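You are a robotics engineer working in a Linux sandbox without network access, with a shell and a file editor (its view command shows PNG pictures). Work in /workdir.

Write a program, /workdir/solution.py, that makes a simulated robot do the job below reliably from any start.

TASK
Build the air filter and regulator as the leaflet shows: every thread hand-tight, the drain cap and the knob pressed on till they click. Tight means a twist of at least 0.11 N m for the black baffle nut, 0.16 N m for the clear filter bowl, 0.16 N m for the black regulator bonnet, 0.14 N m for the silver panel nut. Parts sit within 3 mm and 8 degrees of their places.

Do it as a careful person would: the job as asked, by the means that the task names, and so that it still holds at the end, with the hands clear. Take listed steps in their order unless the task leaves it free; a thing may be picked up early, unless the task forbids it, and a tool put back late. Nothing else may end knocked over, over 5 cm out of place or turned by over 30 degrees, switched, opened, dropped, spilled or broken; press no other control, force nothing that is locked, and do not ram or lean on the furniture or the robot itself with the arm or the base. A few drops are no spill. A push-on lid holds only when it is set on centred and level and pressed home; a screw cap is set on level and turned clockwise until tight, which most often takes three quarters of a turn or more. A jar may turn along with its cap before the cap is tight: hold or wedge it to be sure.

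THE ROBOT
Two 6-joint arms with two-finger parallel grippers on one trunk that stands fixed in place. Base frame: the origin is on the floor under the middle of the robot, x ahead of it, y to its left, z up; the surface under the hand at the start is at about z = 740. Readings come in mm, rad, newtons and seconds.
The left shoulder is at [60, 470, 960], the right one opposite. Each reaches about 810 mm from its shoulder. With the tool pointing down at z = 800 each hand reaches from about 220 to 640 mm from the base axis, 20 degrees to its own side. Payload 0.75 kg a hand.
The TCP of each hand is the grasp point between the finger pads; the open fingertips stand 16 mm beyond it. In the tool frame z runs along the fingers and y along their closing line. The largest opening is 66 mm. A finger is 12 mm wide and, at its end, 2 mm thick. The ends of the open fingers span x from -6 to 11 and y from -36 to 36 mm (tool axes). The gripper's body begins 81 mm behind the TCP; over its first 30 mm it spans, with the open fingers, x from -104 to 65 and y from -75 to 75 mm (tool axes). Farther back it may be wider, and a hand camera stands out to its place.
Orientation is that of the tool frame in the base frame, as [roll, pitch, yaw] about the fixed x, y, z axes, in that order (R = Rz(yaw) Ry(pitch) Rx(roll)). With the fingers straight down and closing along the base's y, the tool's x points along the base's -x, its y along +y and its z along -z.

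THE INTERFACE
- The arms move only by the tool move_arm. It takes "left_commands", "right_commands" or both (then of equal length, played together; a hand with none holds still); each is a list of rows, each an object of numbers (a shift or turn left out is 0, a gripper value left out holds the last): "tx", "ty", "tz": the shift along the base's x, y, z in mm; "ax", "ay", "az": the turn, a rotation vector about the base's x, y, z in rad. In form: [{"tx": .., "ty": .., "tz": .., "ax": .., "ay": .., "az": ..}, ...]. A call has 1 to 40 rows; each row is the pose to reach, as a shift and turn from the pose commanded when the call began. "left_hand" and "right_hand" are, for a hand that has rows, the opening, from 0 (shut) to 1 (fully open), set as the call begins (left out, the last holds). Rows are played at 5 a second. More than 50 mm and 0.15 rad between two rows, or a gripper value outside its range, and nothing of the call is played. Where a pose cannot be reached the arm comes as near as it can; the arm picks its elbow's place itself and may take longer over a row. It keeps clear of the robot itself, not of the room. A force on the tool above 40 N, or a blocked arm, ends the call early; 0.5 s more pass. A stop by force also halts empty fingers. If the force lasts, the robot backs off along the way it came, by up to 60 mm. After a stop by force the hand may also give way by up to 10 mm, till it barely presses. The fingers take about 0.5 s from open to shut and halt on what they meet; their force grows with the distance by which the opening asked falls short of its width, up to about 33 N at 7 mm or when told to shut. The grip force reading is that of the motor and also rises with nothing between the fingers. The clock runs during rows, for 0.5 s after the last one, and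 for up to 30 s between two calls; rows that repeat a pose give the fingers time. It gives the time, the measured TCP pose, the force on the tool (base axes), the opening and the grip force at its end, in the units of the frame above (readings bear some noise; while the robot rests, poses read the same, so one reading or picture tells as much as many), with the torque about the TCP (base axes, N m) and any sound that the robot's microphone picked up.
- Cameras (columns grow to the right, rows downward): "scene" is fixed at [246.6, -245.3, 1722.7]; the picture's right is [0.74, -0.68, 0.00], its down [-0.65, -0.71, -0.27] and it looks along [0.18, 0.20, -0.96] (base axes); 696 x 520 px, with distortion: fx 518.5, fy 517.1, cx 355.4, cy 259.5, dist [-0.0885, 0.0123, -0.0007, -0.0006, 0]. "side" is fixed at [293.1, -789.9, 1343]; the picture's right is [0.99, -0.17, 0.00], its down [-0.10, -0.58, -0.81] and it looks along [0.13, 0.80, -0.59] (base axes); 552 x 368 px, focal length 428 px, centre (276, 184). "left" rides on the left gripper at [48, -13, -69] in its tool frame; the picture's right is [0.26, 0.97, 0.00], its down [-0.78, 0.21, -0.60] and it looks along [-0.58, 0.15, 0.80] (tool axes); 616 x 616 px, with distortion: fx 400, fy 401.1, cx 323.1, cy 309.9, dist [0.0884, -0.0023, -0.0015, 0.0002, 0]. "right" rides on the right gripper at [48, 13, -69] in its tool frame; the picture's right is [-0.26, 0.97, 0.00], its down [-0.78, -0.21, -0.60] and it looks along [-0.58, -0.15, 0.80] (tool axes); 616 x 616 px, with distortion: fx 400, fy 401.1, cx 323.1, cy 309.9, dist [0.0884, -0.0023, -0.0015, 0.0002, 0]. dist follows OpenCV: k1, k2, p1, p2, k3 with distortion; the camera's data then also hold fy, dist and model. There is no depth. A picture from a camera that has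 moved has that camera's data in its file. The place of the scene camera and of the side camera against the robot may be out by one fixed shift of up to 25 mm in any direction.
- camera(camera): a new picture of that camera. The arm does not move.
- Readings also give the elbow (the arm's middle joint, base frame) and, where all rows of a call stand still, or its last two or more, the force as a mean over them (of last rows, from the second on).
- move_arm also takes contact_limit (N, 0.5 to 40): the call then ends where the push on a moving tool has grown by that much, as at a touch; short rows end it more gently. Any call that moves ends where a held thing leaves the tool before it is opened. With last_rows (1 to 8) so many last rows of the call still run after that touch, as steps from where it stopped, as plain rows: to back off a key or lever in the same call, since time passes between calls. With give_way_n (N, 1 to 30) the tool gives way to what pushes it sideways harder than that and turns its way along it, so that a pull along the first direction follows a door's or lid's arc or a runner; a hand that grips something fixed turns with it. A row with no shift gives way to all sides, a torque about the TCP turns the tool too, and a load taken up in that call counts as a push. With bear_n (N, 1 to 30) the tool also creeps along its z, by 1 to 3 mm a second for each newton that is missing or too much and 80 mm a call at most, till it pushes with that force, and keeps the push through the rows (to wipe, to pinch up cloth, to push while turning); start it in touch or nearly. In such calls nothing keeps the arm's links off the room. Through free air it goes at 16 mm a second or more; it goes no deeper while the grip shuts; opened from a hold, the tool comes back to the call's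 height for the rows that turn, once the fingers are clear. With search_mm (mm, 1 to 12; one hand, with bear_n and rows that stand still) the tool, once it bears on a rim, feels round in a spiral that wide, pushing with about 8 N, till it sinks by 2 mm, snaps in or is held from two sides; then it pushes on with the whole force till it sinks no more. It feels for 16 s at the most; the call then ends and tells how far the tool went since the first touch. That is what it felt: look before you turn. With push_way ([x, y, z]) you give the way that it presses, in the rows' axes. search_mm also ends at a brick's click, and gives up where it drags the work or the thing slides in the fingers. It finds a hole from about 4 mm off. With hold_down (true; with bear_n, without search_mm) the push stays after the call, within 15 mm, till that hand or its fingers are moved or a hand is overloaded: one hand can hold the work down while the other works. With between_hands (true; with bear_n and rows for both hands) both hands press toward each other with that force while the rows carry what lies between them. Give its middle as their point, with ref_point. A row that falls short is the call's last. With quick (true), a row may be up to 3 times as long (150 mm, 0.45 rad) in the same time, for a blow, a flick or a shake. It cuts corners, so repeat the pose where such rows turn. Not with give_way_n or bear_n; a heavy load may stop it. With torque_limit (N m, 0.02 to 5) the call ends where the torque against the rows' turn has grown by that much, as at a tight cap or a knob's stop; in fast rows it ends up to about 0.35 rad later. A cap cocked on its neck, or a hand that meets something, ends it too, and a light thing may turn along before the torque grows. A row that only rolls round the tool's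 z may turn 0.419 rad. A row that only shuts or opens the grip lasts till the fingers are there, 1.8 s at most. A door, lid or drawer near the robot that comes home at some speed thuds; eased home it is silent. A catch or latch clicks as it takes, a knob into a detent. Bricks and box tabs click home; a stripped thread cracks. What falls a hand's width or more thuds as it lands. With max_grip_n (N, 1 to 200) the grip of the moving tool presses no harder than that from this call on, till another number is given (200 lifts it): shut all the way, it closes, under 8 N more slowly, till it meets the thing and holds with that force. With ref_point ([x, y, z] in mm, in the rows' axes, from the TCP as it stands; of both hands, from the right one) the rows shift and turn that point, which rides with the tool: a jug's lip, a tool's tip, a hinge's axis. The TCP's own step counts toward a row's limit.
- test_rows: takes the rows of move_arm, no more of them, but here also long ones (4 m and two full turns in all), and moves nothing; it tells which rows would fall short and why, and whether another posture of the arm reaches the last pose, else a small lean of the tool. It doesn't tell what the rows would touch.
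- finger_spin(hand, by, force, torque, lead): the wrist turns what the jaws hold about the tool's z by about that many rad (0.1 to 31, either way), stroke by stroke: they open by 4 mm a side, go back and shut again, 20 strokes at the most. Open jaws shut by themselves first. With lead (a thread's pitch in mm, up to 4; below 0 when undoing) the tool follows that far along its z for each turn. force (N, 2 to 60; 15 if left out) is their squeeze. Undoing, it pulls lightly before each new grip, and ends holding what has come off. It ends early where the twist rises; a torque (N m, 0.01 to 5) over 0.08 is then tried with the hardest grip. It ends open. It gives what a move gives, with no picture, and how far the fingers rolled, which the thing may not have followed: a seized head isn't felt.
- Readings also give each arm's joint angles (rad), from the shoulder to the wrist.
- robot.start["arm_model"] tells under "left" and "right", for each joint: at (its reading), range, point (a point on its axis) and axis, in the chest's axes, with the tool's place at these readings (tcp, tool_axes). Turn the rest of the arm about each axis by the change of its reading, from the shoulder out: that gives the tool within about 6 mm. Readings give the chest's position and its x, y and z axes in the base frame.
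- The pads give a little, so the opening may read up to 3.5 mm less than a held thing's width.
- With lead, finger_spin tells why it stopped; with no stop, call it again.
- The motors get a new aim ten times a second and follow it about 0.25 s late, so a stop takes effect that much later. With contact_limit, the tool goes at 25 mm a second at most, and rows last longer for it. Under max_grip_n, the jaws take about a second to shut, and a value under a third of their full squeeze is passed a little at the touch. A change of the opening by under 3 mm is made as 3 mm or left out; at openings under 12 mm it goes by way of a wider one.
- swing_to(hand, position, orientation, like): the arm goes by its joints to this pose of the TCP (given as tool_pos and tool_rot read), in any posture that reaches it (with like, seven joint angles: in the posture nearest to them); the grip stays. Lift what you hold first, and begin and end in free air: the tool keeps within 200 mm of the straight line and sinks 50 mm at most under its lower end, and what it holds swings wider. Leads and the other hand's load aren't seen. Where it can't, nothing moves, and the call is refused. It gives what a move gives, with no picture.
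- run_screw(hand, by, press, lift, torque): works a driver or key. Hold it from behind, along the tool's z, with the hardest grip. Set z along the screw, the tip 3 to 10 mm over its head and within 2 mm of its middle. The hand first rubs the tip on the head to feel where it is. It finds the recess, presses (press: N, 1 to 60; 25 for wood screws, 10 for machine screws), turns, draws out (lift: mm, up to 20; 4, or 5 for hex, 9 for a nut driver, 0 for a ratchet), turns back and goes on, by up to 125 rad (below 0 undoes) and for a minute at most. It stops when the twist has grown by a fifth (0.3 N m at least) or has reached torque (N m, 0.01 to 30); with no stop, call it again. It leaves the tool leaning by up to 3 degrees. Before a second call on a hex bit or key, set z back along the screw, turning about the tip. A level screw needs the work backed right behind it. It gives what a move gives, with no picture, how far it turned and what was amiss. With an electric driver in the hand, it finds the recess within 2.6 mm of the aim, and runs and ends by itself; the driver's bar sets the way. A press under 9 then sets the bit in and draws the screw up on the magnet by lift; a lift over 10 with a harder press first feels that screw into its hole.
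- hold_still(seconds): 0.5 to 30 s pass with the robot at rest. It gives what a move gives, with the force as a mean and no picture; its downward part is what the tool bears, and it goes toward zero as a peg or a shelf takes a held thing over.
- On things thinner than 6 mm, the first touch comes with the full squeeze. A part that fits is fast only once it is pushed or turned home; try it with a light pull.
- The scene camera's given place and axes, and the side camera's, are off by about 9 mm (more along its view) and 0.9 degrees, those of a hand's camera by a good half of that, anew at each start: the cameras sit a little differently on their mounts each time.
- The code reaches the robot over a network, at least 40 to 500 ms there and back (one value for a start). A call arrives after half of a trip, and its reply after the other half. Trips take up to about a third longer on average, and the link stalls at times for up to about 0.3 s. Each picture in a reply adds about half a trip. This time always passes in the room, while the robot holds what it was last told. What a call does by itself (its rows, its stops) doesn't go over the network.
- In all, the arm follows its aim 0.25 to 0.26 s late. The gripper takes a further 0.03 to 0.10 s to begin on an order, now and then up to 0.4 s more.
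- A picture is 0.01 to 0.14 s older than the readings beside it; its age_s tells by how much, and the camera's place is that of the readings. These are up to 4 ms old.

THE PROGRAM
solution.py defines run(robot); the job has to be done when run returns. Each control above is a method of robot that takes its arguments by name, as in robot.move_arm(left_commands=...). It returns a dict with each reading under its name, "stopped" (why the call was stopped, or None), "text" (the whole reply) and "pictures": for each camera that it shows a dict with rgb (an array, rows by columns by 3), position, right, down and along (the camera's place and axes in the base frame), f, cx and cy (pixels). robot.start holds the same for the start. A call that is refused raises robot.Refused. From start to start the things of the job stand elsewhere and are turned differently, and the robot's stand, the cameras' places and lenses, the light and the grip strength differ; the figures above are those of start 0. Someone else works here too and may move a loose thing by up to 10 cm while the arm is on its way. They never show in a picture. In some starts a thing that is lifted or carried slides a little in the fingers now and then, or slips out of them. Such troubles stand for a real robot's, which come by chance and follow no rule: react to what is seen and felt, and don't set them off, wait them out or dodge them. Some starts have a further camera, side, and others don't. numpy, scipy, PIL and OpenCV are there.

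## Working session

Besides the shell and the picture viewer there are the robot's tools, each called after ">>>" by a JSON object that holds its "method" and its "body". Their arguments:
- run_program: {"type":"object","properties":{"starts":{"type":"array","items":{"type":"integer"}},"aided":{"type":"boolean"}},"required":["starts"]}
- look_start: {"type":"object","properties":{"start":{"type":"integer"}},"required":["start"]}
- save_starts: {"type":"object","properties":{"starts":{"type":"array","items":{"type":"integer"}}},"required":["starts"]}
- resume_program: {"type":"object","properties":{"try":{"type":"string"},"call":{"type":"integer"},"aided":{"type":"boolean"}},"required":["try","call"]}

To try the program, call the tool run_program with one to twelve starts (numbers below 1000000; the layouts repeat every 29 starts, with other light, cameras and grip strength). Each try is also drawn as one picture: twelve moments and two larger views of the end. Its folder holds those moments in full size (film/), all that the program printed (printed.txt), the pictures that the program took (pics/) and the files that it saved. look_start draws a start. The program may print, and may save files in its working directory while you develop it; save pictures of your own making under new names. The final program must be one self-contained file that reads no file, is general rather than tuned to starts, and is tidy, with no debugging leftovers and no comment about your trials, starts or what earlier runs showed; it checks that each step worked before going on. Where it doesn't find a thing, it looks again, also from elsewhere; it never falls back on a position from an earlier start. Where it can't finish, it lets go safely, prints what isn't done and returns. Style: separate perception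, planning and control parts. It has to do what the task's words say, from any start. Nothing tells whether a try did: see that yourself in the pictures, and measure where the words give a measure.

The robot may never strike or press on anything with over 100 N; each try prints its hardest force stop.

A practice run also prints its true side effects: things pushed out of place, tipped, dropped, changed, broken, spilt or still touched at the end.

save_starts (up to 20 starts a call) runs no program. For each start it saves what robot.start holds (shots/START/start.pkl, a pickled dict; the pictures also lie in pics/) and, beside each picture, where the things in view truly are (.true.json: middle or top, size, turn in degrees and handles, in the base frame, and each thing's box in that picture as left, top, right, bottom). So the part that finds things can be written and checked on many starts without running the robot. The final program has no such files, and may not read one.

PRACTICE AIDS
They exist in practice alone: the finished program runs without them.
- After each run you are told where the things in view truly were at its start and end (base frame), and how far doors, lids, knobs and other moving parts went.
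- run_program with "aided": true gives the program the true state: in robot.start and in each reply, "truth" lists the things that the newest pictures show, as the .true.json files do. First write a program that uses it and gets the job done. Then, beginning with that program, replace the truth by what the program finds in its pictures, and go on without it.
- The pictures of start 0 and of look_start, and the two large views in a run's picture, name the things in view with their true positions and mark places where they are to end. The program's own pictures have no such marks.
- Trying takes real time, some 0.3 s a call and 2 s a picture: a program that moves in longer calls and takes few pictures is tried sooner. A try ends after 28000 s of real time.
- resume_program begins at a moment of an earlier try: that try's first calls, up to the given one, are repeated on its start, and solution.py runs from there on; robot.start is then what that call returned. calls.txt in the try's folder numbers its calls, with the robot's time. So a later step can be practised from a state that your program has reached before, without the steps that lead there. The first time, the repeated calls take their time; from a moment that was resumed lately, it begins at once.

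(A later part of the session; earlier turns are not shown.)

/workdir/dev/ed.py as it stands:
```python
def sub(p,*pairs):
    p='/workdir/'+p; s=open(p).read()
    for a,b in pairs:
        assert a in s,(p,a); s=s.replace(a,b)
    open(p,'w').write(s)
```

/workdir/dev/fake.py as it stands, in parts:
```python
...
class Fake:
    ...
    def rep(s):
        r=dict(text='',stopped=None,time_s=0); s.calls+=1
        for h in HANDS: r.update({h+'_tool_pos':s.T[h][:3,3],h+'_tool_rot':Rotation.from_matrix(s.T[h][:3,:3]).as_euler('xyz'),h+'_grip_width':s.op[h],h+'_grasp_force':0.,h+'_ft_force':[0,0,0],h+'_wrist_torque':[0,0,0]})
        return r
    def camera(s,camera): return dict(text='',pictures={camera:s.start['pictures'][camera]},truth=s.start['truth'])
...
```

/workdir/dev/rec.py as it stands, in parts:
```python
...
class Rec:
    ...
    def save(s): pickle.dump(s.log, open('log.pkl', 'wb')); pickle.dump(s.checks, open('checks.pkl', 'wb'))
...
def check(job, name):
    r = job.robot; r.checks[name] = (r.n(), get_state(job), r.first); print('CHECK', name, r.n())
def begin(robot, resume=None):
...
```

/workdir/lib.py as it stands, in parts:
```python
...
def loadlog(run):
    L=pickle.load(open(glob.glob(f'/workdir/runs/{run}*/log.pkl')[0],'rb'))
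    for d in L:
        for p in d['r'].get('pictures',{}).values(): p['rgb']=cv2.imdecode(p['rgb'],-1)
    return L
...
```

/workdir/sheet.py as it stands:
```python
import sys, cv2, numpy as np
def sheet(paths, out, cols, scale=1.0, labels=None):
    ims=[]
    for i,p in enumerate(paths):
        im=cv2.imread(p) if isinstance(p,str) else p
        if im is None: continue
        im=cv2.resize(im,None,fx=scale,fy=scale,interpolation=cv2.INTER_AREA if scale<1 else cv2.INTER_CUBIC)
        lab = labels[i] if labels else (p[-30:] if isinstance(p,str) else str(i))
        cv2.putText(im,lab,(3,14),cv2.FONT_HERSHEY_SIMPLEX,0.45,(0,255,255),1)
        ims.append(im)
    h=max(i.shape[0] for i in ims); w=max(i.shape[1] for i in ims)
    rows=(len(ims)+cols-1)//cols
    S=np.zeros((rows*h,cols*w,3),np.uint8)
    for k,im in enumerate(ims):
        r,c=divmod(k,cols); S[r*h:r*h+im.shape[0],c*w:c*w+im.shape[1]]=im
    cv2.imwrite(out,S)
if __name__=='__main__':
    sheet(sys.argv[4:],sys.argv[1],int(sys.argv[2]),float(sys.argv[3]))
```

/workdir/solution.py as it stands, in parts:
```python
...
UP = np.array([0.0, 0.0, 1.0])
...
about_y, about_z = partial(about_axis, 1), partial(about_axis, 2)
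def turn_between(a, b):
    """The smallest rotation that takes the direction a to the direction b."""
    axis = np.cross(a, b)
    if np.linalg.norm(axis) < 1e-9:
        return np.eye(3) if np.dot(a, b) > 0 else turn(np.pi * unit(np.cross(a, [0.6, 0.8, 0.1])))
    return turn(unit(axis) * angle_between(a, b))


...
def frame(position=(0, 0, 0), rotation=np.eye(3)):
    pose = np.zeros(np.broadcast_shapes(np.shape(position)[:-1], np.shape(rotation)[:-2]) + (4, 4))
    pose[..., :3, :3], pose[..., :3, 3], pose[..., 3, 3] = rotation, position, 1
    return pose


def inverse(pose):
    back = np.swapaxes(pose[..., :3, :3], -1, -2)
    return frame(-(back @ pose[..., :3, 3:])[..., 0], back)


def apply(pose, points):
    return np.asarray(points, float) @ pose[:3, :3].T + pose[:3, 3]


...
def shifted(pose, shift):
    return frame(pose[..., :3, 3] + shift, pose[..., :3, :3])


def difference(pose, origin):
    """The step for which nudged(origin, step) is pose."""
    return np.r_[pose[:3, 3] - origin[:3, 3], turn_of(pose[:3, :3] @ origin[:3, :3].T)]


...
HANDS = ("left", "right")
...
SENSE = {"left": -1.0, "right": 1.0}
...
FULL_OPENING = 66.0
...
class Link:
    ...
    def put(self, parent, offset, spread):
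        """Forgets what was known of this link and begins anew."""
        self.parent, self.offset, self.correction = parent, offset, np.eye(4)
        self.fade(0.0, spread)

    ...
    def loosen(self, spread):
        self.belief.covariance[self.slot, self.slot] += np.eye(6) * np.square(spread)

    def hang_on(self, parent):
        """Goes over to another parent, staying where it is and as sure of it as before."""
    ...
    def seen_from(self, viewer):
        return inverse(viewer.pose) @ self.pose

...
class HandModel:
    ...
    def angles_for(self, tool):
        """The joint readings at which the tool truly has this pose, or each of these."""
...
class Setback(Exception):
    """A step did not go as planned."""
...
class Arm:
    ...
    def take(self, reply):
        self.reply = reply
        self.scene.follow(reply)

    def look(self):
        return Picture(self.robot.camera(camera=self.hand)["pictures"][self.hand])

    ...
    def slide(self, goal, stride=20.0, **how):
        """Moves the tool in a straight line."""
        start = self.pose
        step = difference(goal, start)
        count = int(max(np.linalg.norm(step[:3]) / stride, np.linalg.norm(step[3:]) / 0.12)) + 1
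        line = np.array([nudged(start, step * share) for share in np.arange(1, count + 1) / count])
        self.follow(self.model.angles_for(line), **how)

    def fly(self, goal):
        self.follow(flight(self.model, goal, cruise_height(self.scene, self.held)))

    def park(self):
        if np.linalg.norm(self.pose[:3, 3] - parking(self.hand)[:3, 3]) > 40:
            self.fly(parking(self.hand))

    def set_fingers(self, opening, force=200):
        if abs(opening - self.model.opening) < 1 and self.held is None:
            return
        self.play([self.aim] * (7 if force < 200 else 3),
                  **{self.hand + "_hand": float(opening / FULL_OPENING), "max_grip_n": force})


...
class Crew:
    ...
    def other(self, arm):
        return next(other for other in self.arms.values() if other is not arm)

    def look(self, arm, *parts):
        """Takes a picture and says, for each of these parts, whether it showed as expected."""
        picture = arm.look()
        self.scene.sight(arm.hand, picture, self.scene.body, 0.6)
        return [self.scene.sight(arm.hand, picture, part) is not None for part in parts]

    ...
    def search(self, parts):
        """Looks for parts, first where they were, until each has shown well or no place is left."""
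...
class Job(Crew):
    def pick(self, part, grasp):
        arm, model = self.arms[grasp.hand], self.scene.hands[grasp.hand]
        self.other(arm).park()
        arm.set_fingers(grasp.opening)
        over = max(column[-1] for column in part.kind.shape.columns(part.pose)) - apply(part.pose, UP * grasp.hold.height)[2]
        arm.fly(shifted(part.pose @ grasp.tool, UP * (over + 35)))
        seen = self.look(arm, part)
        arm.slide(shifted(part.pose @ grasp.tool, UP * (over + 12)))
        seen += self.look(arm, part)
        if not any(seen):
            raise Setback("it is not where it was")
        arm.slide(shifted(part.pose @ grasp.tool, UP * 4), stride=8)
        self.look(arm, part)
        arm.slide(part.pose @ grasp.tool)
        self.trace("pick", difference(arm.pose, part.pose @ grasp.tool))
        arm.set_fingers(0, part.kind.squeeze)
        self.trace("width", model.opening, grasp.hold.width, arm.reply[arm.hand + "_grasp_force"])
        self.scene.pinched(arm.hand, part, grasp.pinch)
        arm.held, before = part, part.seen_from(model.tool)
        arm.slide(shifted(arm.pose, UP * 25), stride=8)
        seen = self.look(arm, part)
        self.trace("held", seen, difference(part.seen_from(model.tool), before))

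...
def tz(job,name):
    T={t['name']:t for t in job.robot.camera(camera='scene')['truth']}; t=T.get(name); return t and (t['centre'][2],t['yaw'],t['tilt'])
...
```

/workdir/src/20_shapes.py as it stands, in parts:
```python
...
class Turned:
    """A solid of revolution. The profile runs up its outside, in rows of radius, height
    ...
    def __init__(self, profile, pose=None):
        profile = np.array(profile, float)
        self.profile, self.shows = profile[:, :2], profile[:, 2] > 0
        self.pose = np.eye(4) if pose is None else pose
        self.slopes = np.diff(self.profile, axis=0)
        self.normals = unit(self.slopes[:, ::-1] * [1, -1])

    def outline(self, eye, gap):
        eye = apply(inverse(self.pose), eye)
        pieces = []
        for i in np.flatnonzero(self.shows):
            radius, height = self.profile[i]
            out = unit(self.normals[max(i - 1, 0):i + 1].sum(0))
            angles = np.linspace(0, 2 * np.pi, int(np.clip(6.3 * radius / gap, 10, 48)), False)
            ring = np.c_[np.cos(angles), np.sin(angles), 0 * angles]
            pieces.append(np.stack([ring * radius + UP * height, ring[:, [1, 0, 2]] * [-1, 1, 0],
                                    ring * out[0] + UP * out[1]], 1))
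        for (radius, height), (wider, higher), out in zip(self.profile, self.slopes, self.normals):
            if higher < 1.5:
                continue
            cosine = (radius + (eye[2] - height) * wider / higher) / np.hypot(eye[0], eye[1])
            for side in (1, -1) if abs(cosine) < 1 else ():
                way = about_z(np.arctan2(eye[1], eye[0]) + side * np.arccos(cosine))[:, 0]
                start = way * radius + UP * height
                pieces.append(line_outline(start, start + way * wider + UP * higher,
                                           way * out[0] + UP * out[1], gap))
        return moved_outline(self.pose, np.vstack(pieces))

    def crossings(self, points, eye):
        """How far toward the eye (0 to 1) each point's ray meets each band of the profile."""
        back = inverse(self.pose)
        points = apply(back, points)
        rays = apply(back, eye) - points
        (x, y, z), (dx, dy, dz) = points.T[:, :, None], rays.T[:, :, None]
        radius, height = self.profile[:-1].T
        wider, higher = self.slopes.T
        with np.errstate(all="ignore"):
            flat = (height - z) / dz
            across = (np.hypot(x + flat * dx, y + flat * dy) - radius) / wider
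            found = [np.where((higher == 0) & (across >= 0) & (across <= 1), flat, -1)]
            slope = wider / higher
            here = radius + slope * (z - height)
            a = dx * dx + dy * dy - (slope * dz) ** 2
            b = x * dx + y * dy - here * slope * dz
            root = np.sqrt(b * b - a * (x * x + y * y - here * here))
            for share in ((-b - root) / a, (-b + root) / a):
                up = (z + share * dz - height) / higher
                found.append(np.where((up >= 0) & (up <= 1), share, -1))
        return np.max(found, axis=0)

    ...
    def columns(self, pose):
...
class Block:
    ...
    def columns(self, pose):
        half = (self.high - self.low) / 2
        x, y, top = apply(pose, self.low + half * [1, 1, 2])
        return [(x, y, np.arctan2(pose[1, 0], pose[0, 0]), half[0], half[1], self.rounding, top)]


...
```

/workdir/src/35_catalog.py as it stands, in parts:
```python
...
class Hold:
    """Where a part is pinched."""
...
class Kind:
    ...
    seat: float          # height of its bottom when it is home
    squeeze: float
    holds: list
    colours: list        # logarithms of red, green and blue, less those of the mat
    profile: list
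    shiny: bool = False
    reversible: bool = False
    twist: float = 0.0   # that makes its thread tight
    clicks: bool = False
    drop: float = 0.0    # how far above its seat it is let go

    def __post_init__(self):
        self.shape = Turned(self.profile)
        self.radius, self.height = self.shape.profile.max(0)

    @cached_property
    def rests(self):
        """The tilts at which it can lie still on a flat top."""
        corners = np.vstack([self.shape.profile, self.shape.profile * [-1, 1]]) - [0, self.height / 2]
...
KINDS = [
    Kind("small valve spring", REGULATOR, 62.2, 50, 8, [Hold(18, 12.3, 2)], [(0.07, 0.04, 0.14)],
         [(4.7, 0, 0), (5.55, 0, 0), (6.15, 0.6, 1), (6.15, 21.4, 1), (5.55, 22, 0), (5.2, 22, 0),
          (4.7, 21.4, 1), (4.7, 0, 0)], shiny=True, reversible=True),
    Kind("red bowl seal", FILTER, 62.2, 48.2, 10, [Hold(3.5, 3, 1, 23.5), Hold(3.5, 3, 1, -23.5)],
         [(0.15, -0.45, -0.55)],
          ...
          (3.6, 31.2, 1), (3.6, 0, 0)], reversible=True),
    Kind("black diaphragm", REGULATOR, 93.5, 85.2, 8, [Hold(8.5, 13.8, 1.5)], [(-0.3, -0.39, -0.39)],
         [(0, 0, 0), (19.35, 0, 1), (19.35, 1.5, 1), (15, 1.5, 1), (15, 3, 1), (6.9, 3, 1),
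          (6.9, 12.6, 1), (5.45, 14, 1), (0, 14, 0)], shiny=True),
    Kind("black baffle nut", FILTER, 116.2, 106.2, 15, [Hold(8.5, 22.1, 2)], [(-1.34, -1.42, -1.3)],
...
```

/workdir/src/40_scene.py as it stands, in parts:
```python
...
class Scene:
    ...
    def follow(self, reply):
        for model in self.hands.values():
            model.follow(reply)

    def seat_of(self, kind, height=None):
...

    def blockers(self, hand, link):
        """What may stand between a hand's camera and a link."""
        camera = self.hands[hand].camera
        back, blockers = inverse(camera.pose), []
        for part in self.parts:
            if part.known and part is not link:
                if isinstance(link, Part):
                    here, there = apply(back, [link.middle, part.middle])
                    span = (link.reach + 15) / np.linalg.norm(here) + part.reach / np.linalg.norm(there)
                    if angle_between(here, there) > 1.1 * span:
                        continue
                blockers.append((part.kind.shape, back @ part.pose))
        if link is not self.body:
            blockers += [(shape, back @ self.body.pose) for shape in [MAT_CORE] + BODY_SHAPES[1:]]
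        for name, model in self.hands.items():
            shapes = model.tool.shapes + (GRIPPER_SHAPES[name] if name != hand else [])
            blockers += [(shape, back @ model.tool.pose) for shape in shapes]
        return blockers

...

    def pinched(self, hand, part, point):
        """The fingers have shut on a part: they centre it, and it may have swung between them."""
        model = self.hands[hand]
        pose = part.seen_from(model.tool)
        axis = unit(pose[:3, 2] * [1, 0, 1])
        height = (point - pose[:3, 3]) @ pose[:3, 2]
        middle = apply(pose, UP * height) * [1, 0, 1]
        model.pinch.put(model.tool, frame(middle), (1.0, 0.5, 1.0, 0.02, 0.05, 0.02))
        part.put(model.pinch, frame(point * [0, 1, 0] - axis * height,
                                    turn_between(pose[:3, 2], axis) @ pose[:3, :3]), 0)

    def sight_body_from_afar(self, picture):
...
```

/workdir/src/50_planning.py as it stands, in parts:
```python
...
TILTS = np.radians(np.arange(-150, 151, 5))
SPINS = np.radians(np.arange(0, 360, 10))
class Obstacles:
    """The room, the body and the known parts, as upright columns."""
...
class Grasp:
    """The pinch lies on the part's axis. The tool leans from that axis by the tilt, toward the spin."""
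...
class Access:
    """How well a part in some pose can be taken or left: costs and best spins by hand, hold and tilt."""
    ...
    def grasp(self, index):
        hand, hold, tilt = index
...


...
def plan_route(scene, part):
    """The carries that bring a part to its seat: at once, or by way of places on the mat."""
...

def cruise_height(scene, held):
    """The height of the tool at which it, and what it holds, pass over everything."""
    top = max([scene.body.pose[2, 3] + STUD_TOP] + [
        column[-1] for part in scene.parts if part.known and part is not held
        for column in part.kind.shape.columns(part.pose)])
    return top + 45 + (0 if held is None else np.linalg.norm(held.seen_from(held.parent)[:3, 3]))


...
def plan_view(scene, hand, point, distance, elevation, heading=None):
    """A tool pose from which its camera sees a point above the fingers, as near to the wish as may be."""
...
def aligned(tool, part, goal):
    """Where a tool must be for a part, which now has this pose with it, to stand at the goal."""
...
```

View /workdir/start0/pics/000_side.png

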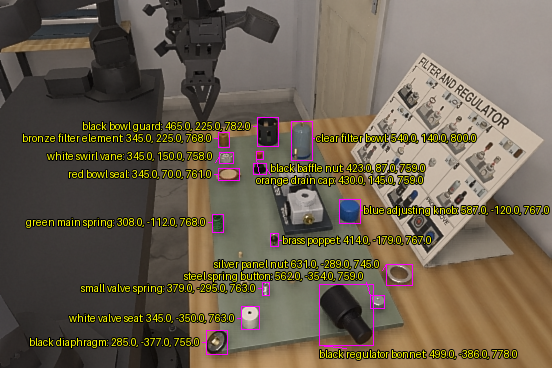

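```bash
cd /workdir
cat > /tmp/x.py <<'E'
exec(open('dev/ed.py').read())
sub('src/20_shapes.py',
("""        self.pose = np.eye(4) if pose is None else pose
""","""        self.pose = np.eye(4) if pose is None else pose
        self.back = np.linalg.inv(self.pose)
"""),
("        eye = apply(inverse(self.pose), eye)\n        pieces = []","        eye = apply(self.back, eye)\n        pieces = []"),
("""        back = inverse(self.pose)
        points = apply(back, points)
        rays = apply(back, eye) - points""","""        points = apply(self.back, points)
        rays = apply(self.back, eye) - points"""))
sub('src/35_catalog.py',
("    clicks: bool = False\n","    clicks: bool = False\n    soft: bool = False\n"),
("(6.9, 12.6, 1), (5.45, 14, 1), (0, 14, 0)], shiny=True)","(6.9, 12.6, 1), (5.45, 14, 1), (0, 14, 0)], shiny=True, soft=True)"),
("93.5, 85.2, 8, [Hold(8.5","93.5, 85.4, 5, [Hold(8.5"))
sub('src/40_scene.py',
('''    def pinched(self, hand, part, point):
        """The fingers have shut on a part: they centre it, and it may have swung between them."""
        model = self.hands[hand]
''','''    def pinched(self, hand, part, point, width):
        """The fingers have shut on a part: they centre it, and it may have swung or given between them."""
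        model = self.hands[hand]
'''),
('''        part.put(model.pinch, frame(point * [0, 1, 0] - axis * height,
                                    turn_between(pose[:3, 2], axis) @ pose[:3, :3]), 0)
''','''        part.put(model.pinch, frame(point * [0, 1, 0] - axis * height, about_y(np.arctan2(axis[0], axis[2]))), 0)
        if part.kind.soft:
            part.shapes = [Turned(part.kind.profile, np.diag([1, min(model.opening / width, 1), 1, 1]))]

    def let_go(self, part, spread):
        part.hang_on(self.body)
        part.loosen(spread)
        part.shapes = [part.kind.shape]
'''),
('''    def blockers(self, hand, link):''','''    def on_seat(self, part):
        """How far a part is from its seat, and how far its axis leans."""
        pose = part.seen_from(self.body)
        lean = np.arccos(np.clip(abs(pose[2, 2]) if part.kind.reversible else pose[2, 2], -1, 1))
        return apply(pose, UP * part.kind.height / 2) - part.kind.axis - UP * (part.kind.seat + part.kind.height / 2), lean

    def guide_of(self, kind):
        """The part whose top another first meets, if there is one."""
        return next((part for part in self.parts[:KINDS.index(kind)] if part.kind.axis is kind.axis
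                     and abs(part.kind.seat + part.kind.height - kind.entry) < 2), None)

    def blockers(self, hand, link):'''))
sub('src/50_planning.py',
('''def cruise_height(scene, held):''','''def plan_stroke(scene, part):
    """The grasps, in clockwise order, of the widest easy stroke that turns a part on its thread."""
    kind = part.kind
    access = Access(scene, Obstacles(scene, without=part), kind, scene.seat_of(kind), lift=12, tilts=(-0.01, 0.9))
    worths = 4.5 - np.minimum(access.costs, 100)
    runs = [sum(np.roll(worths, back, -1) for back in range(count)) for count in range(4, 15)]
    extra, hand, hold, tilt, first = np.unravel_index(np.argmax(runs), np.shape(runs))
    if np.max(runs) < -10:
        return None
    return [Grasp(HANDS[hand], kind.holds[hold], TILTS[tilt], spin)
            for spin in SPINS[first] - SPINS[1] * np.arange(0, extra + 3.1, 0.5)]


def cruise_height(scene, held):'''))
E
python3 - < /tmp/x.py
cat > src/70_job.py <<'E'


# =====================================================================================
# The job
# =====================================================================================

class Job(Crew):
    def pick(self, part, grasp):
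        arm, model = self.arms[grasp.hand], self.scene.hands[grasp.hand]
        self.other(arm).park()
        arm.set_fingers(grasp.opening)
        over = max(column[-1] for column in part.kind.shape.columns(part.pose)) - apply(part.pose, UP * grasp.hold.height)[2]
        arm.fly(shifted(part.pose @ grasp.tool, UP * (over + 35)))
        seen = self.look(arm, part)
        arm.slide(shifted(part.pose @ grasp.tool, UP * (over + 12)))
        seen += self.look(arm, part)
        if not any(seen):
            raise Setback("it is not where it was")
        arm.slide(shifted(part.pose @ grasp.tool, UP * 4), stride=8)
        self.look(arm, part)
        arm.slide(part.pose @ grasp.tool)
        miss = difference(arm.pose, part.pose @ grasp.tool)
        arm.set_fingers(0, part.kind.squeeze)
        self.scene.pinched(arm.hand, part, grasp.pinch, grasp.hold.width)
        arm.held, before = part, part.seen_from(model.tool)
        arm.slide(shifted(arm.pose, UP * 25), stride=8)
        seen = self.look(arm, part)
        self.trace("pick", miss[:3], "width", model.opening, grasp.hold.width, seen, difference(part.seen_from(model.tool), before))

    def bring(self, arm, goal, **how):
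        arm.slide(aligned(arm.pose, arm.held.pose, goal), **how)

    def carry(self, arm, grasp, goal):
        tool = goal @ grasp.tool
        arm.fly(aligned(tool, tool @ arm.held.seen_from(arm.model.tool), goal))

    def release(self, arm, grasp):
        self.scene.let_go(arm.held, (0.7, 0.7, 1.5, 0.02, 0.02, 0))
        arm.set_fingers(grasp.opening)
        arm.held = None

    def set_down(self, part, grasp, goal):
        arm = self.arms[grasp.hand]
        self.carry(arm, grasp, shifted(goal, 20 * UP))
        self.look(arm, part)
        self.bring(arm, shifted(goal, 5 * UP), stride=8)
        self.bring(arm, shifted(goal, -1 * UP), stride=2, free=False)
        self.release(arm, grasp)
        arm.slide(shifted(arm.pose, UP * 20), stride=8)
        self.trace("set", self.look(arm, part), part.middle, part.pose[:3, 2] * 57.3)

    def watch(self, arm, kind, spin):
        """Sets the other hand's camera to look across what an arm does at a seat."""
        helper = self.other(arm)
        point = self.scene.seat_of(kind, kind.entry)[:3, 3]
        helper.set_fingers(FULL_OPENING)
        helper.fly(plan_view(self.scene, helper.hand, point, 230, 0.35, spin - SENSE[arm.hand] * np.pi / 2))

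    def look_twice(self, arm, *parts):
        return np.add(self.look(arm, *parts), self.look(self.other(arm), *parts), dtype=int)

    def way_in(self, kind, height):
        """A part's pose at some height: on what guides it at first, and on the true axis in the end."""
        goal, guide = self.scene.seat_of(kind, height), self.scene.guide_of(kind)
        if guide is None:
            return goal
        off = (apply(guide.pose, UP * guide.kind.height) - goal[:3, 3]) * [1, 1, 0]
        return shifted(goal, off * np.clip((height - kind.seat) / (kind.entry - kind.seat - 3), 0, 1))

    def insert(self, part, grasp):
        arm, kind, scene = self.arms[grasp.hand], part.kind, self.scene
        parts = [part] + list(filter(None, [scene.guide_of(kind)]))
        self.carry(arm, grasp, scene.seat_of(kind, kind.entry + 22))
        self.watch(arm, kind, grasp.spin)
        self.look_twice(arm, *parts)
        for above in (9, 3):
            self.bring(arm, self.way_in(kind, kind.entry + above))
            seen = self.look_twice(arm, *parts)
        self.trace("at", seen, self.off(part), self.off(parts[-1]))
        last = kind.seat + max(kind.drop, 1.2)
        for height in np.r_[np.arange(kind.entry - 4, last + 6, -10), last + 3, last]:
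            self.bring(arm, self.way_in(kind, height), stride=3, free=False)
            if height == last + 3:
                self.look_twice(arm, part)
            self.trace("down", height, self.off(part), arm.reply[arm.hand + "_ft_force"])
            if self.off(part)[2] > height + 3:
                break
        self.trace("end", self.look_twice(arm, part), self.off(part))

    def withdraw(self, arm, part):
        arm.slide(shifted(arm.pose, UP * 30), stride=8)
        self.trace("left", self.look_twice(arm, part), self.off(part))

    def tighten(self, part):
        kind, scene = part.kind, self.scene
        stroke = plan_stroke(scene, part)
        arm, first = self.arms[stroke[0].hand], stroke[0]
        self.trace("stroke", first.hand, first.hold.height, np.degrees([first.tilt, first.spin, stroke[-1].spin]))

        def path(grasps, lower):
            pose = scene.seat_of(kind, kind.seat + scene.on_seat(part)[0][2] - lower)
            return np.array([pose @ grasp.tool for grasp in grasps])

        self.watch(arm, kind, stroke[len(stroke) // 2].spin)
        arm.set_fingers(first.opening)
        arm.fly(shifted(path(stroke[:1], 0)[0], UP * (kind.height - first.hold.height + 12)))
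        self.look_twice(arm, part)
        arm.slide(path(stroke[:1], 0)[0], stride=8)
        for count in range(60):
            arm.set_fingers(0, kind.squeeze)
            try:
                arm.follow(arm.model.angles_for(path(stroke, 2)), free=False, torque_limit=kind.twist + 0.1)
            except Setback as stop:
                self.trace("stop", stop, count)
                break
            arm.set_fingers(first.opening)
            arm.follow(arm.model.angles_for(path(stroke[::-2], -0.5)))
            part.loosen((0.1, 0.1, 0.6, 0.002, 0.002, 0))
            if count % 3 == 0:
                self.trace(count, self.look_twice(arm, part), self.off(part), self.tz(kind))
                if scene.on_seat(part)[0][2] < 0.8:
                    self.check("near %s" % KINDS.index(kind))

    def off(self, part):
        pose = part.seen_from(self.scene.body)
        return np.r_[pose[:3, 3] - part.kind.axis, np.degrees(pose[:2, 2])]
E
cat >> dev/rec.py <<'E'
def _tz(self, *kinds):
    T = {t['name']: t for t in self.robot.camera(camera='scene').get('truth', [])}
    return [(T[k.name]['centre'], T[k.name]['yaw'], T[k.name]['tilt']) if k.name in T else None for k in kinds]
Job.tz = _tz
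Job.check = lambda self, name: check(self, name)
def run(robot):
    job = begin(robot, RESUME)
    try: go(job)
    except Setback as e: print('SETBACK', e)
    finally: job.robot.save()
E
cat > dev/e20.py <<'E'
RESUME=('025',6)
def go(job):
    sc=job.scene
    for i in (6,7):
        p=sc.parts[i]; check(job,i)
        job.search([p]); r=plan_route(job.scene,p); t=r[0]
        print(p.kind.name,len(r),t.take.hand,np.degrees([t.take.tilt,t.take.spin,t.leave.spin]))
        job.pick(p,t.take); job.insert(p,t.leave); arm=job.arms[t.leave.hand]
        job.release(arm,t.leave); job.withdraw(arm,p)
        print(job.tz(KINDS[2],KINDS[4],KINDS[6],KINDS[7]))
    check(job,'on')
    job.tighten(p)
    check(job,'stop')
    print(job.tz(KINDS[2],KINDS[4],KINDS[6],KINDS[7]))
E
sh mk.sh dev/e20.py; python3 -c "import ast;ast.parse(open('/workdir/solution.py').read())"; cat dev/fake.py; cat dev/plan1.py
```

```text
# kinematic stand-in for the robot, to catch coding slips
from lib import *
class Fake:
    Refused=type('Refused',(Exception,),{})
    def __init__(s,n):
        s.start=start(n); s.start['truth']=list(truth(n).values()); s.T={h:read_pose(s.start,h) for h in HANDS}; s.op={h:66. for h in HANDS}; s.calls=0; s.rows=0
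    def rep(s):
        r=dict(text='',stopped=None,time_s=0); s.calls+=1
        for h in HANDS: r.update({h+'_tool_pos':s.T[h][:3,3],h+'_tool_rot':Rotation.from_matrix(s.T[h][:3,:3]).as_euler('xyz'),h+'_grip_width':s.op[h],h+'_grasp_force':0.,h+'_ft_force':[0,0,0],h+'_wrist_torque':[0,0,0]})
        return r
    def camera(s,camera): return dict(text='',pictures={camera:s.start['pictures'][camera]},truth=s.start['truth'])
    def swing_to(s,hand,position,orientation,like): s.T[hand]=frame(position,Rotation.from_euler('xyz',orientation).as_matrix()); return s.rep()
    def move_arm(s,**k):
        for h in HANDS:
            if h+'_commands' in k: s.T[h]=nudged(s.T[h],np.array(list(k[h+'_commands'][-1].values()))); s.rows+=len(k[h+'_commands'])
            if h+'_hand' in k: s.op[h]=66*k[h+'_hand']
        return s.rep()
os.makedirs('/tmp/f',exist_ok=True); src=open('solution.py').read(); os.chdir('/tmp/f'); G={'__name__':'__main__'}; exec(compile(src,'solution.py','exec'),G)
G['Scene'].sight=lambda *a,**k:True
f=Fake(0); G['run'](f); print(f.calls,f.rows)
from lib import *
def setup(s):
    t=truth(s); sc=Scene(start(s)); o=np.array(t['clear filter bowl']['centre'][:2])-[540,190]
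    sc.body.put(None,frame((490+o[0],-15+o[1],754)),0)
    for p in sc.parts: p.put(None,truth_pose(t[p.kind.name],p.kind),0); p.known=True
    return sc,o
def sweep(starts,thr=6.5):
  for s in starts:
    sc,o=setup(s); out=[]; t0=time.time()
    for p in sc.parts:
        r=plan_route(sc,p); nm=p.kind.name.split()[-2][:2]+p.kind.name.split()[-1][:4]
        if r is None: out.append(nm+':NONE')
        elif len(r)>1 or r[0].cost>thr: out.append(nm+':'+'>'.join('%s%d/%.0f'%(x.take.hand[0],round(np.degrees(x.take.tilt)),x.cost) for x in r))
        p.put(None,sc.seat_of(p.kind),0)
    print(s,o,'%.0fs'%(time.time()-t0),' '.join(out),flush=True)
```

>>> {"method": "resume_program", "body": {"try": "025_start0", "call": 256, "aided": true}}

```text
start 0: the program ran to its end; ended at 590 s after 128 calls; force stops 1, the hardest at 40 N; side effects: fr baffle is still touched; picture: runs/030_start0/film.png
truly, at the start (base frame, mm): red bowl seal middle [345.0, 70.0, 761.0], turned -90.0 degrees; white swirl vane middle [345.0, 150.0, 758.0], turned -90.0 degrees; bronze filter element middle [345.0, 225.0, 768.0], turned -90.0 degrees; black bowl guard middle [465.0, 225.0, 782.0], turned -90.0 degrees; small valve spring middle [379.0, -295.0, 763.0], turned -123.0 degrees; brass poppet middle [414.0, -179.0, 767.0], turned 104.0 degrees; white valve seat middle [345.0, -350.0, 763.0], turned -90.0 degrees; black diaphragm middle [285.0, -377.0, 755.0], turned -58.0 degrees; green main spring middle [308.0, -112.0, 768.0], turned 42.0 degrees; steel spring button middle [562.0, -354.0, 759.0], turned 127.0 degrees; black baffle nut middle [423.0, 87.0, 759.0], turned -124.0 degrees; clear filter bowl middle [540.0, 140.0, 800.0], turned -90.0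 degrees; orange drain cap middle [430.0, 145.0, 759.0], turned -90.0 degrees; black regulator bonnet middle [499.0, -386.0, 778.0], turned -69.0 degrees; silver panel nut middle [631.0, -289.0, 745.0], turned -159.0 degrees; blue adjusting knob middle [587.0, -120.0, 767.0], turned -140.0 degrees
truly, at the end (base frame, mm): red bowl seal middle [485.0, -16.0, 804.0], turned -106.0 degrees; white swirl vane middle [486.0, -15.0, 822.0], turned -139.0 degrees; bronze filter element middle [486.0, -16.0, 844.0], turned -154.0 degrees; black bowl guard middle [465.0, 225.0, 782.0], turned -90.0 degrees; white valve seat middle [488.0, -111.0, 827.0], turned -47.0 degrees; black diaphragm middle [489.0, -111.0, 846.0], turned 168.0 degrees; green main spring middle [308.0, -112.0, 768.0], turned 41.0 degrees; steel spring button middle [562.0, -354.0, 759.0], turned 126.0 degrees; black baffle nut middle [485.0, -16.0, 871.0], turned 147.0 degrees; clear filter bowl middle [540.0, 140.0, 800.0], turned -90.0 degrees; orange drain cap middle [430.0, 145.0, 759.0], turned -90.0 degrees; black regulator bonnet middle [504.0, -385.0, 778.0], turned 14.0 degrees; silver panel nut middle [631.0, -289.0, 745.0], turned -159.0 degrees; blue adjusting knob middle [587.0, -120.0, 767.0], turned -140.0 degrees; filter regulator body middle [487.0, -64.0, 811.0], turned -88.0 degrees; filter parts board middle [445.0, -65.0, 751.0], turned -90.0 degrees
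resumed [np.float64(0.1), np.float64(0.2)]
CHECK 6 256
black diaphragm 1 right [25.  0. 40.]
  271 pick [ 0.6  0.8 -0.1] width 11.9 13.8 [True] [ 0.1  0.1 -0.5  0.1 -0.7 -0. ]
  283 at [2 0] [ 0.2  1.3 95.4  0.1  0. ] [ 1.   0.5 62.9 -0.2 -0.2]
  286 down 89.6 [ 0.1  1.2 89.8  0.1  0. ] [1.6, 1.7, 4.1]
  287 down 86.6 [-0.3  0.6 87.1  0.1  0. ] [1.4, 3.4, 4.7]
  289 end [2] [-0.3  0.4 86.9  0.1  0.1]
  293 left [2] [-0.4  0.5 85.7  0.2  0.2]
[None, ([489.0, -112.0, 827.0], -49.0, 0), ([490.0, -112.0, 846.0], 166.0, 0), ([423.0, 87.0, 759.0], -124.0, 0)]
CHECK 7 294
black baffle nut 1 left [ 30. 340. 310.]
  308 pick [-0.5  0.2 -1.3] width 31.3 22.1 [True] [-0.6  0.2  0.1 -0.2 -0.6  0.1]
  319 at [2] [  0.2   0.2 120.4   0.3  -0. ] [  0.2   0.2 120.4   0.3  -0. ]
  322 down 110.4 [  0.3  -0.2 111.6  -0.3  -0.1] [4.3, -5.5, 8.9]
  323 down 107.4 [  0.5  -0.3 111.5  -0.3  -0.1] [3.6, -4.6, 5.7]
  325 end [0] [  0.4  -0.4 111.3  -0.3  -0.1]
  329 left [2] [  0.3  -0.2 112.   -0.2  -0.1]
[None, ([489.0, -112.0, 827.0], -49.0, 0), ([490.0, -112.0, 846.0], 166.0, 0), ([490.0, -17.0, 873.0], -158.0, 0)]
CHECK on 330
  330 stroke right 8.5 [ 40. 110. -20.]
  347 0 [2] [  0.1  -0.1 112.2  -0.4   0. ] [([490.0, -17.0, 873.0], 71.0, 0)]
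  368 3 [2] [ -0.    0.  111.2  -0.5   0.2] [([490.0, -17.0, 872.0], 48.0, 0)]
!! 383 move_arm stopped in row 11 (right hand): the force on the tool passed its limit at 40 N (the readings are from after the stop) [reset]
  383 stop stopped in row 11 (right hand): the force on the tool passed its limit at 40 N (the readings are from after the stop); the commanded pose is now the measured one 6
CHECK stop 383
[None, ([488.0, -111.0, 827.0], -47.0, 0), ([489.0, -111.0, 846.0], 168.0, 0), ([485.0, -16.0, 871.0], 147.0, 0)]
```

```bash
cd /workdir; cat > /tmp/x.py <<'E'
from lib import *
L=loadlog('030')
for d in L:
    if d.get('n',0)>=335 and d['f']=='move_arm':
        r=d['r']; k=d['k']; rows=k.get('right_commands')
        if rows is None: continue
        print(d['n'],len(rows),k.get('right_hand'),round(r['time_s']),np.array(r['right_tool_pos']),np.array(r['right_ft_force']),np.array(r['right_wrist_torque']),r['right_grip_width'],r['right_grasp_force'],np.round(r['right_joint angles'],2))
E
python3 - < /tmp/x.py
```

```text
335 6 None 466 [491.9 -22.9 901.2] [3.9 2.2 3.6] [-0.15  0.13  0.11] 35.9 0.1 [ 0.61  0.98  0.    0.65  0.65  1.38 -1.43]
338 5 None 468 [493.4 -22.9 884.8] [2.4 1.8 3.1] [-0.17  0.11  0.14] 35.9 0.1 [ 0.61  1.    0.    0.67  0.66  1.35 -1.45]
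339 7 0.0 471 [492.4 -23.3 883.2] [10.9  5.8  9.5] [-0.16  0.21  0.19] 22.4 12.4 [ 0.6   1.    0.    0.68  0.68  1.35 -1.47]
340 20 None 476 [488.9 -21.9 884.6] [-7.  -9.2 -1. ] [ 0.29 -0.01  0.1 ] 22.4 13.2 [ 0.91  0.66  0.    1.32 -0.56  0.61  0.81]
341 11 None 478 [489.4 -17.6 888. ] [-10.7 -16.8  -0.9] [ 0.15 -0.17  0.23] 22.4 11.8 [ 1.02  1.05  0.    0.59 -0.7   1.42  1.42]
342 3 0.546969696969697 480 [489.1 -17.7 889.3] [-10.  -15.9  -2.1] [ 0.15 -0.09  0.1 ] 36.4 0.1 [ 1.02  1.05  0.    0.58 -0.7   1.42  1.42]
343 20 None 485 [487.5 -22.8 883.5] [-10.8  -8.2   1. ] [ 0.08 -0.13 -0.05] 36.4 0.1 [ 0.73  0.65  0.    1.34  0.45  0.58 -0.76]
344 11 None 487 [493.  -22.2 886.2] [-15.  -10.5   0. ] [ 0.14 -0.07 -0.15] 36.4 0.1 [ 0.61  0.99  0.    0.68  0.66  1.34 -1.46]
348 7 0.0 491 [492.1 -22.7 886.4] [-1.9 -0.9  3.6] [-0.2   0.07  0.  ] 21.6 11.9 [ 0.61  1.    0.    0.68  0.66  1.35 -1.46]
349 20 None 496 [489.4 -21.8 886.8] [-6.2 -8.8  3.3] [0.22 0.01 0.12] 21.6 12.7 [ 0.89  0.64  0.    1.35 -0.49  0.55  0.68]
350 12 None 499 [489.9 -17.9 890.3] [-11.1 -18.5   1.9] [ 0.06 -0.17  0.19] 21.6 12.6 [ 1.02  1.05  0.    0.58 -0.71  1.42  1.42]
351 3 0.546969696969697 501 [490.1 -17.9 891.2] [ -9.5 -14.3  -2.4] [ 0.15 -0.1   0.13] 35.5 0.2 [ 1.02  1.05  0.    0.57 -0.71  1.42  1.42]
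352 20 None 505 [488.7 -23.2 883.3] [-10.5  -8.6   0.1] [ 0.04 -0.16 -0.09] 35.5 0.0 [ 0.73  0.66  0.    1.33  0.44  0.59 -0.75]
353 11 None 508 [492.  -23.2 885.2] [-18.3 -11.3  -0.6] [ 0.11 -0.09 -0.14] 35.5 0.0 [ 0.61  1.    0.    0.68  0.67  1.35 -1.46]
354 7 0.0 511 [492.6 -23.9 885.4] [-7.4 -4.   0.8] [ 0.02 -0.07  0.01] 22.3 12.5 [ 0.61  1.    0.    0.68  0.67  1.35 -1.47]
355 20 None 515 [488.6 -21.8 885.6] [-12.5 -14.9   3.5] [ 0.19 -0.01  0.07] 22.3 12.4 [ 0.89  0.65  0.    1.35 -0.49  0.55  0.66]
356 12 None 518 [489.5 -17.4 889.3] [-11.6 -20.9   1.6] [ 0.12 -0.13  0.16] 22.3 12.4 [ 1.02  1.06  0.    0.55 -0.71  1.44  1.4 ]
357 3 0.546969696969697 520 [489.5 -17.3 889.2] [ 6.9 11.3  1.6] [-0.13  0.19 -0.17] 36.4 0.1 [ 1.02  1.06  0.    0.55 -0.7   1.44  1.41]
358 20 None 524 [488.5 -22.6 883.2] [-9.2 -6.1  0. ] [ 0.05 -0.17 -0.04] 36.4 0.0 [ 0.73  0.66  0.    1.32  0.45  0.59 -0.74]
359 11 None 527 [493.5 -23.4 886. ] [-18.  -11.9  -0.8] [ 0.15 -0.1  -0.18] 36.4 0.0 [ 0.6   1.    0.    0.68  0.67  1.35 -1.46]
360 7 0.0 530 [492.8 -24.1 884.4] [0.5 0.4 2.2] [-0.19  0.23  0.19] 22.3 15.7 [ 0.6   1.    0.    0.67  0.67  1.36 -1.47]
361 20 None 535 [488.5 -21.8 885.7] [ -9.3 -11.3   1.9] [0.21 0.   0.11] 21.9 15.4 [ 0.91  0.66  0.    1.32 -0.56  0.62  0.81]
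362 11 None 538 [488.7 -17.3 889. ] [-11.1 -18.4   0.6] [ 0.2  -0.17  0.18] 21.8 14.2 [ 1.02  1.05  0.    0.57 -0.71  1.43  1.42]
363 3 0.546969696969697 539 [488.4 -17.5 890.6] [ -8.9 -15.6  -1.4] [ 0.17 -0.09  0.14] 35.7 0.1 [ 1.02  1.06  0.    0.56 -0.71  1.44  1.41]
364 20 None 544 [488.4 -22.3 883.1] [-11.   -8.5   0.6] [ 0.09 -0.17 -0.09] 35.7 0.0 [ 0.73  0.66  0.    1.32  0.45  0.59 -0.75]
365 11 None 547 [492.2 -22.7 884.8] [-18.5 -12.2  -0.9] [ 0.08 -0.17 -0.15] 35.7 0.0 [ 0.61  1.    0.    0.68  0.67  1.35 -1.46]
369 7 0.0 550 [492.1 -22.1 882.9] [8.  4.8 5. ] [-0.17  0.14  0.18] 22.1 12.4 [ 0.61  1.    0.    0.67  0.67  1.35 -1.46]
370 20 None 555 [489.2 -21.6 884.1] [ -8.  -11.2   2.5] [ 0.25 -0.05  0.15] 21.6 15.2 [ 0.91  0.67  0.    1.32 -0.56  0.61  0.81]
371 11 None 557 [489.7 -17.6 887.5] [-10.5 -18.2   0.6] [0.05 0.02 0.16] 21.6 14.6 [ 1.02  1.05  0.    0.58 -0.71  1.42  1.42]
372 3 0.546969696969697 559 [489.7 -17.9 887.3] [ -8.5 -12.5  -2.7] [ 0.15 -0.09  0.13] 36.6 0.0 [ 1.02  1.05  0.    0.58 -0.71  1.42  1.42]
373 20 None 564 [487.9 -22.6 882.4] [-10.2  -6.9   1.3] [ 0.04 -0.14 -0.04] 36.6 0.1 [ 0.73  0.66  0.    1.33  0.45  0.58 -0.75]
374 11 None 566 [493.  -23.7 884.8] [-18.5 -11.7   0.6] [ 0.16 -0.08 -0.14] 36.6 0.0 [ 0.61  0.99  0.    0.7   0.66  1.34 -1.46]
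375 7 0.0 569 [492.9 -23.4 884.7] [-6.8 -4.3  2.2] [ 0.02 -0.07 -0.01] 22.4 13.1 [ 0.61  1.    0.    0.68  0.66  1.35 -1.47]
376 20 None 574 [488.9 -21.9 885.4] [ -6.9 -10.7   3.2] [0.17 0.01 0.14] 22.4 13.0 [ 0.91  0.66  0.    1.32 -0.56  0.62  0.8 ]
377 11 None 577 [489.5 -17.3 888.6] [-11.  -18.6   1. ] [ 0.07 -0.13  0.2 ] 22.4 13.2 [ 1.02  1.05  0.    0.57 -0.71  1.42  1.41]
378 3 0.546969696969697 578 [489.5 -17.4 888.8] [ -6.4 -11.9  -1.3] [ 0.15 -0.06  0.13] 36.4 0.2 [ 1.02  1.05  0.    0.57 -0.71  1.42  1.41]
379 20 None 579 [487.9 -20.  886.4] [ -8.6 -14.3   1.2] [ 0.07 -0.09  0.1 ] 36.6 0.1 [ 1.02  1.06  0.    0.57 -0.7   1.44  1.41]
380 11 None 582 [488.6 -21.9 864.4] [ 8.9 12.7 -4.7] [-0.23  0.06 -0.09] 36.4 0.0 [ 0.91  0.71  0.    1.3  -0.58  0.63  0.83]
381 7 0.0 584 [488.3 -22.  864.1] [ 3.4  5.9 -0.3] [ 0.19 -0.07  0.12] 30.3 13.0 [ 0.91  0.71  0.    1.3  -0.57  0.63  0.82]
382 20 None 587 [488.  -17.9 864.2] [-5.4  1.   6.6] [0.63 0.09 0.16] 31.5 16.9 [ 1.01  1.17  0.    0.41 -0.67  1.51  1.  ]
383 20 None 590 [483.8 -20.5 851.8] [-3.9 -4.2  2.9] [-0.15  0.1  -0.06] 27.5 12.6 [ 0.84  0.68  0.    1.39 -0.22  0.44  0.29]
```

View /workdir/runs/030_start0/film.png

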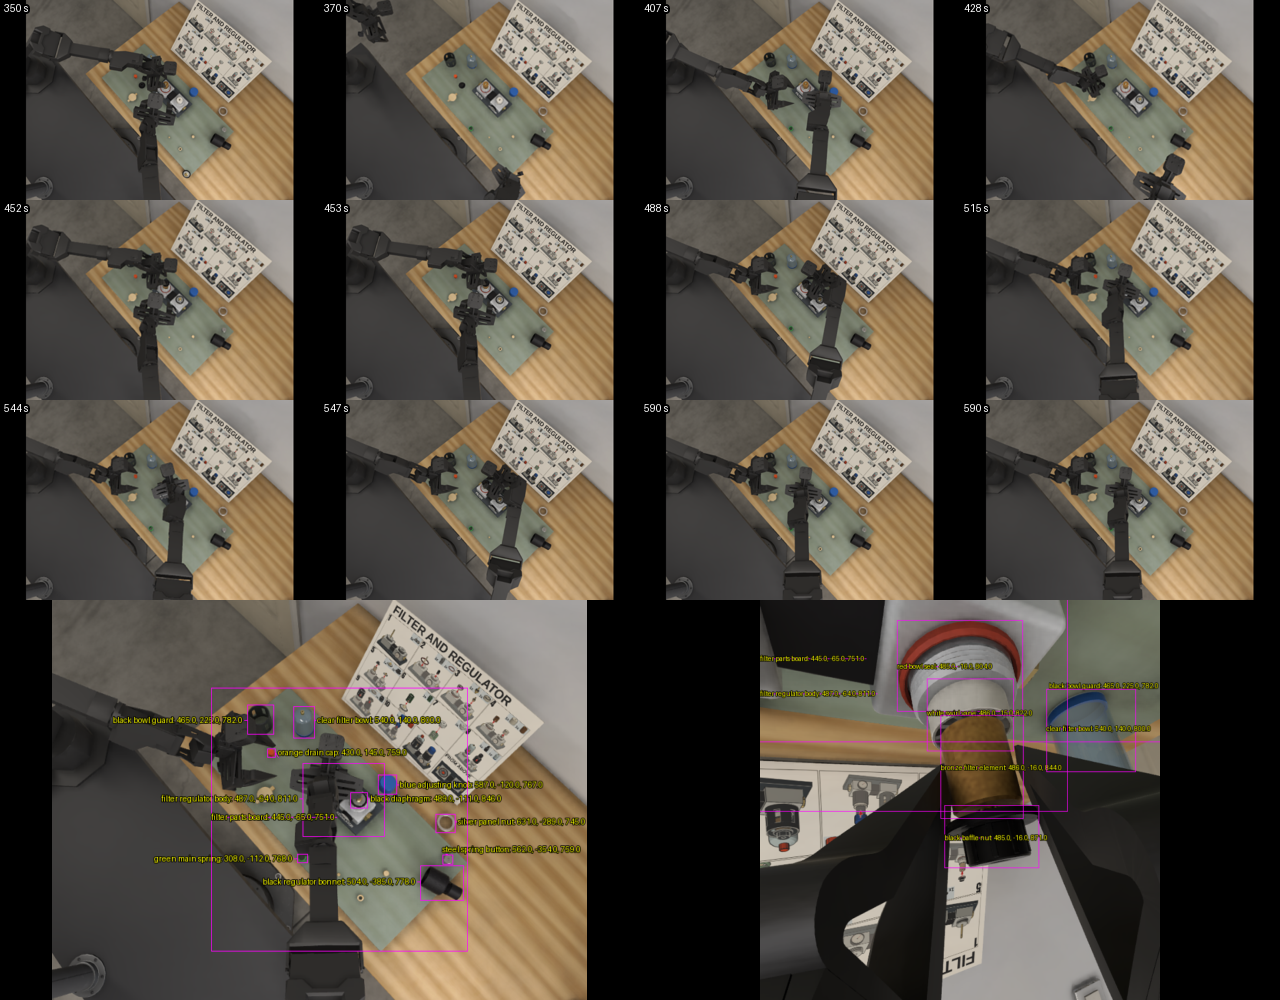

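```bash
cd /workdir; cat > /tmp/x.py <<'E'
from lib import *
L=loadlog('030')
for d in L:
    if d.get('n',0) in (373,379,380):
        r=d['r']; print(d['n'],r['stopped'],{k:v for k,v in r.items() if k not in('text','pictures','truth')}.keys()); print(r['text'][:1500] if d['n']==379 else '')
        R=np.array([list(x.values()) for x in d['k']['right_commands']]); print(R[[0,1,2,3,-2,-1]])
E
python3 - < /tmp/x.py; sed -n 120,128p runs/030_start0/calls.txt | cut -c1-300; tail -8 runs/030_start0/calls.txt | cut -c1-300
```

```text
373 None dict_keys(['stopped', 'time_s', 'left_tool_pos', 'left_tool_rot', 'left_ft_force', 'left_wrist_torque', 'left_grip_width', 'left_grasp_force', 'left_joint angles', 'left_elbow', 'right_tool_pos', 'right_tool_rot', 'right_ft_force', 'right_wrist_torque', 'right_grip_width', 'right_grasp_force', 'right_joint angles', 'right_elbow', "right joints allow a turn about the tool's z of", 'chest position', 'chest axes'])

[[ 0.6  -0.16  3.02 -0.   -0.    0.  ]
 [ 2.14 -0.68 19.85  0.02 -0.02  0.  ]
 [ 3.82 -0.49 22.23  0.02 -0.02  0.09]
 [ 2.36 -2.22 23.5   0.02 -0.02  0.18]
 [ 2.52 -5.43 -3.07 -0.01  0.03  1.42]
 [ 2.9  -5.99 -3.75 -0.02  0.04  1.51]]
379 None dict_keys(['stopped', 'time_s', 'left_tool_pos', 'left_tool_rot', 'left_ft_force', 'left_wrist_torque', 'left_grip_width', 'left_grasp_force', 'left_joint angles', 'left_elbow', 'right_tool_pos', 'right_tool_rot', 'right_ft_force', 'right_wrist_torque', 'right_grip_width', 'right_grasp_force', 'right_joint angles', 'right_elbow', 'right hand out of reach, approached as far as the arm can', "right joints allow a turn about the tool's z of", 'chest position', 'chest axes'])
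time_s: 579.2
left_tool_pos: [391.8, 66.8, 949.5]
left_tool_rot: [-3.11, 0.85, 2.527]
left_ft_force: [6.2, -8.6, -1.6]
left_wrist_torque: [0.19, 0.02, 0.16]
left_grip_width: 66.0
left_grasp_force: 0.1
left_joint angles: [0.97, 0.218, 0.0, 1.911, -0.906, 0.298, 1.122]
left_elbow: [129.0, 368.9, 1239.9]
right_tool_pos: [487.9, -20.0, 886.4]
right_tool_rot: [-3.063, 0.702, 2.846]
right_ft_force: [-8.6, -14.3, 1.2]
right_wrist_torque: [0.07, -0.09, 0.1]
right_grip_width: 36.6
right_grasp_force: 0.1
right_joint angles: [1.019, 1.058, 0.0, 0.569, -0.705, 1.44, 1.41]
right_elbow: [212.0, -223.1, 1055.0]
right hand out of reach, approached as far as the arm can: row 1 (row 1: the arm would meet the other arm; short by 4.0 mm and 0.0 rad)
right joints allow a turn about the tool's z of: [1.571, -4.363]
chest position: [-0.0, 0.0, 960.1]
chest axes: [[1.0, 0.0, 0.0], [0.0, 1.0, 0.0], [0.0, 0.0, 1.0]]
[[-1.61 -3.23 -4.69 -0.02  0.01  0.  ]
 [ 1.52 -1.07 18.84  0.02 -0.01  0.  ]
 [ 3.37 -0.62 21.97  0.02 -0.02  0.09]
 [ 2.1  -2.02 24.03  0.02 -0.02  0.18]
 [ 2.39 -5.1  -3.23 -0.01  0.03  1.42]
 [ 2.73 -5.65 -3.89 -0.01  0.04  1.51]]
380 None dict_keys(['stopped', 'time_s', 'left_tool_pos', 'left_tool_rot', 'left_ft_force', 'left_mean force', 'left_wrist_torque', 'left_grip_width', 'left_grasp_force', 'left_joint angles', 'left_elbow', 'right_tool_pos', 'right_tool_rot', 'right_ft_force', 'right_mean force', 'right_wrist_torque', 'right_grip_width', 'right_grasp_force', 'right_joint angles', 'right_elbow', "right joints allow a turn about the tool's z of", 'chest position', 'chest axes'])

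[[-0.01  0.45  1.07  0.01 -0.    0.09]
 [ 0.54  0.25  0.75  0.    0.    0.18]
 [ 0.68  0.08  1.52  0.01  0.    0.27]
 [ 1.34  0.25  1.48  0.01  0.    0.35]
 [ 3.96 -1.36  2.61  0.    0.01  0.79]
 [ 3.96 -1.36  2.61  0.    0.01  0.79]]
120 160.8 s camera
121 162.6 s move_arm
122 162.7 s camera
123 164.8 s move_arm
124 164.8 s camera
125 166.4 s move_arm
126 169.3 s move_arm
127 171.3 s move_arm
128 171.3 s camera
377 576.7 s move_arm
378 578.5 s move_arm
379 579.2 s move_arm
380 582.0 s move_arm
381 584.3 s move_arm
382 586.9 s move_arm
383 589.6 s move_arm
384 589.7 s camera
```

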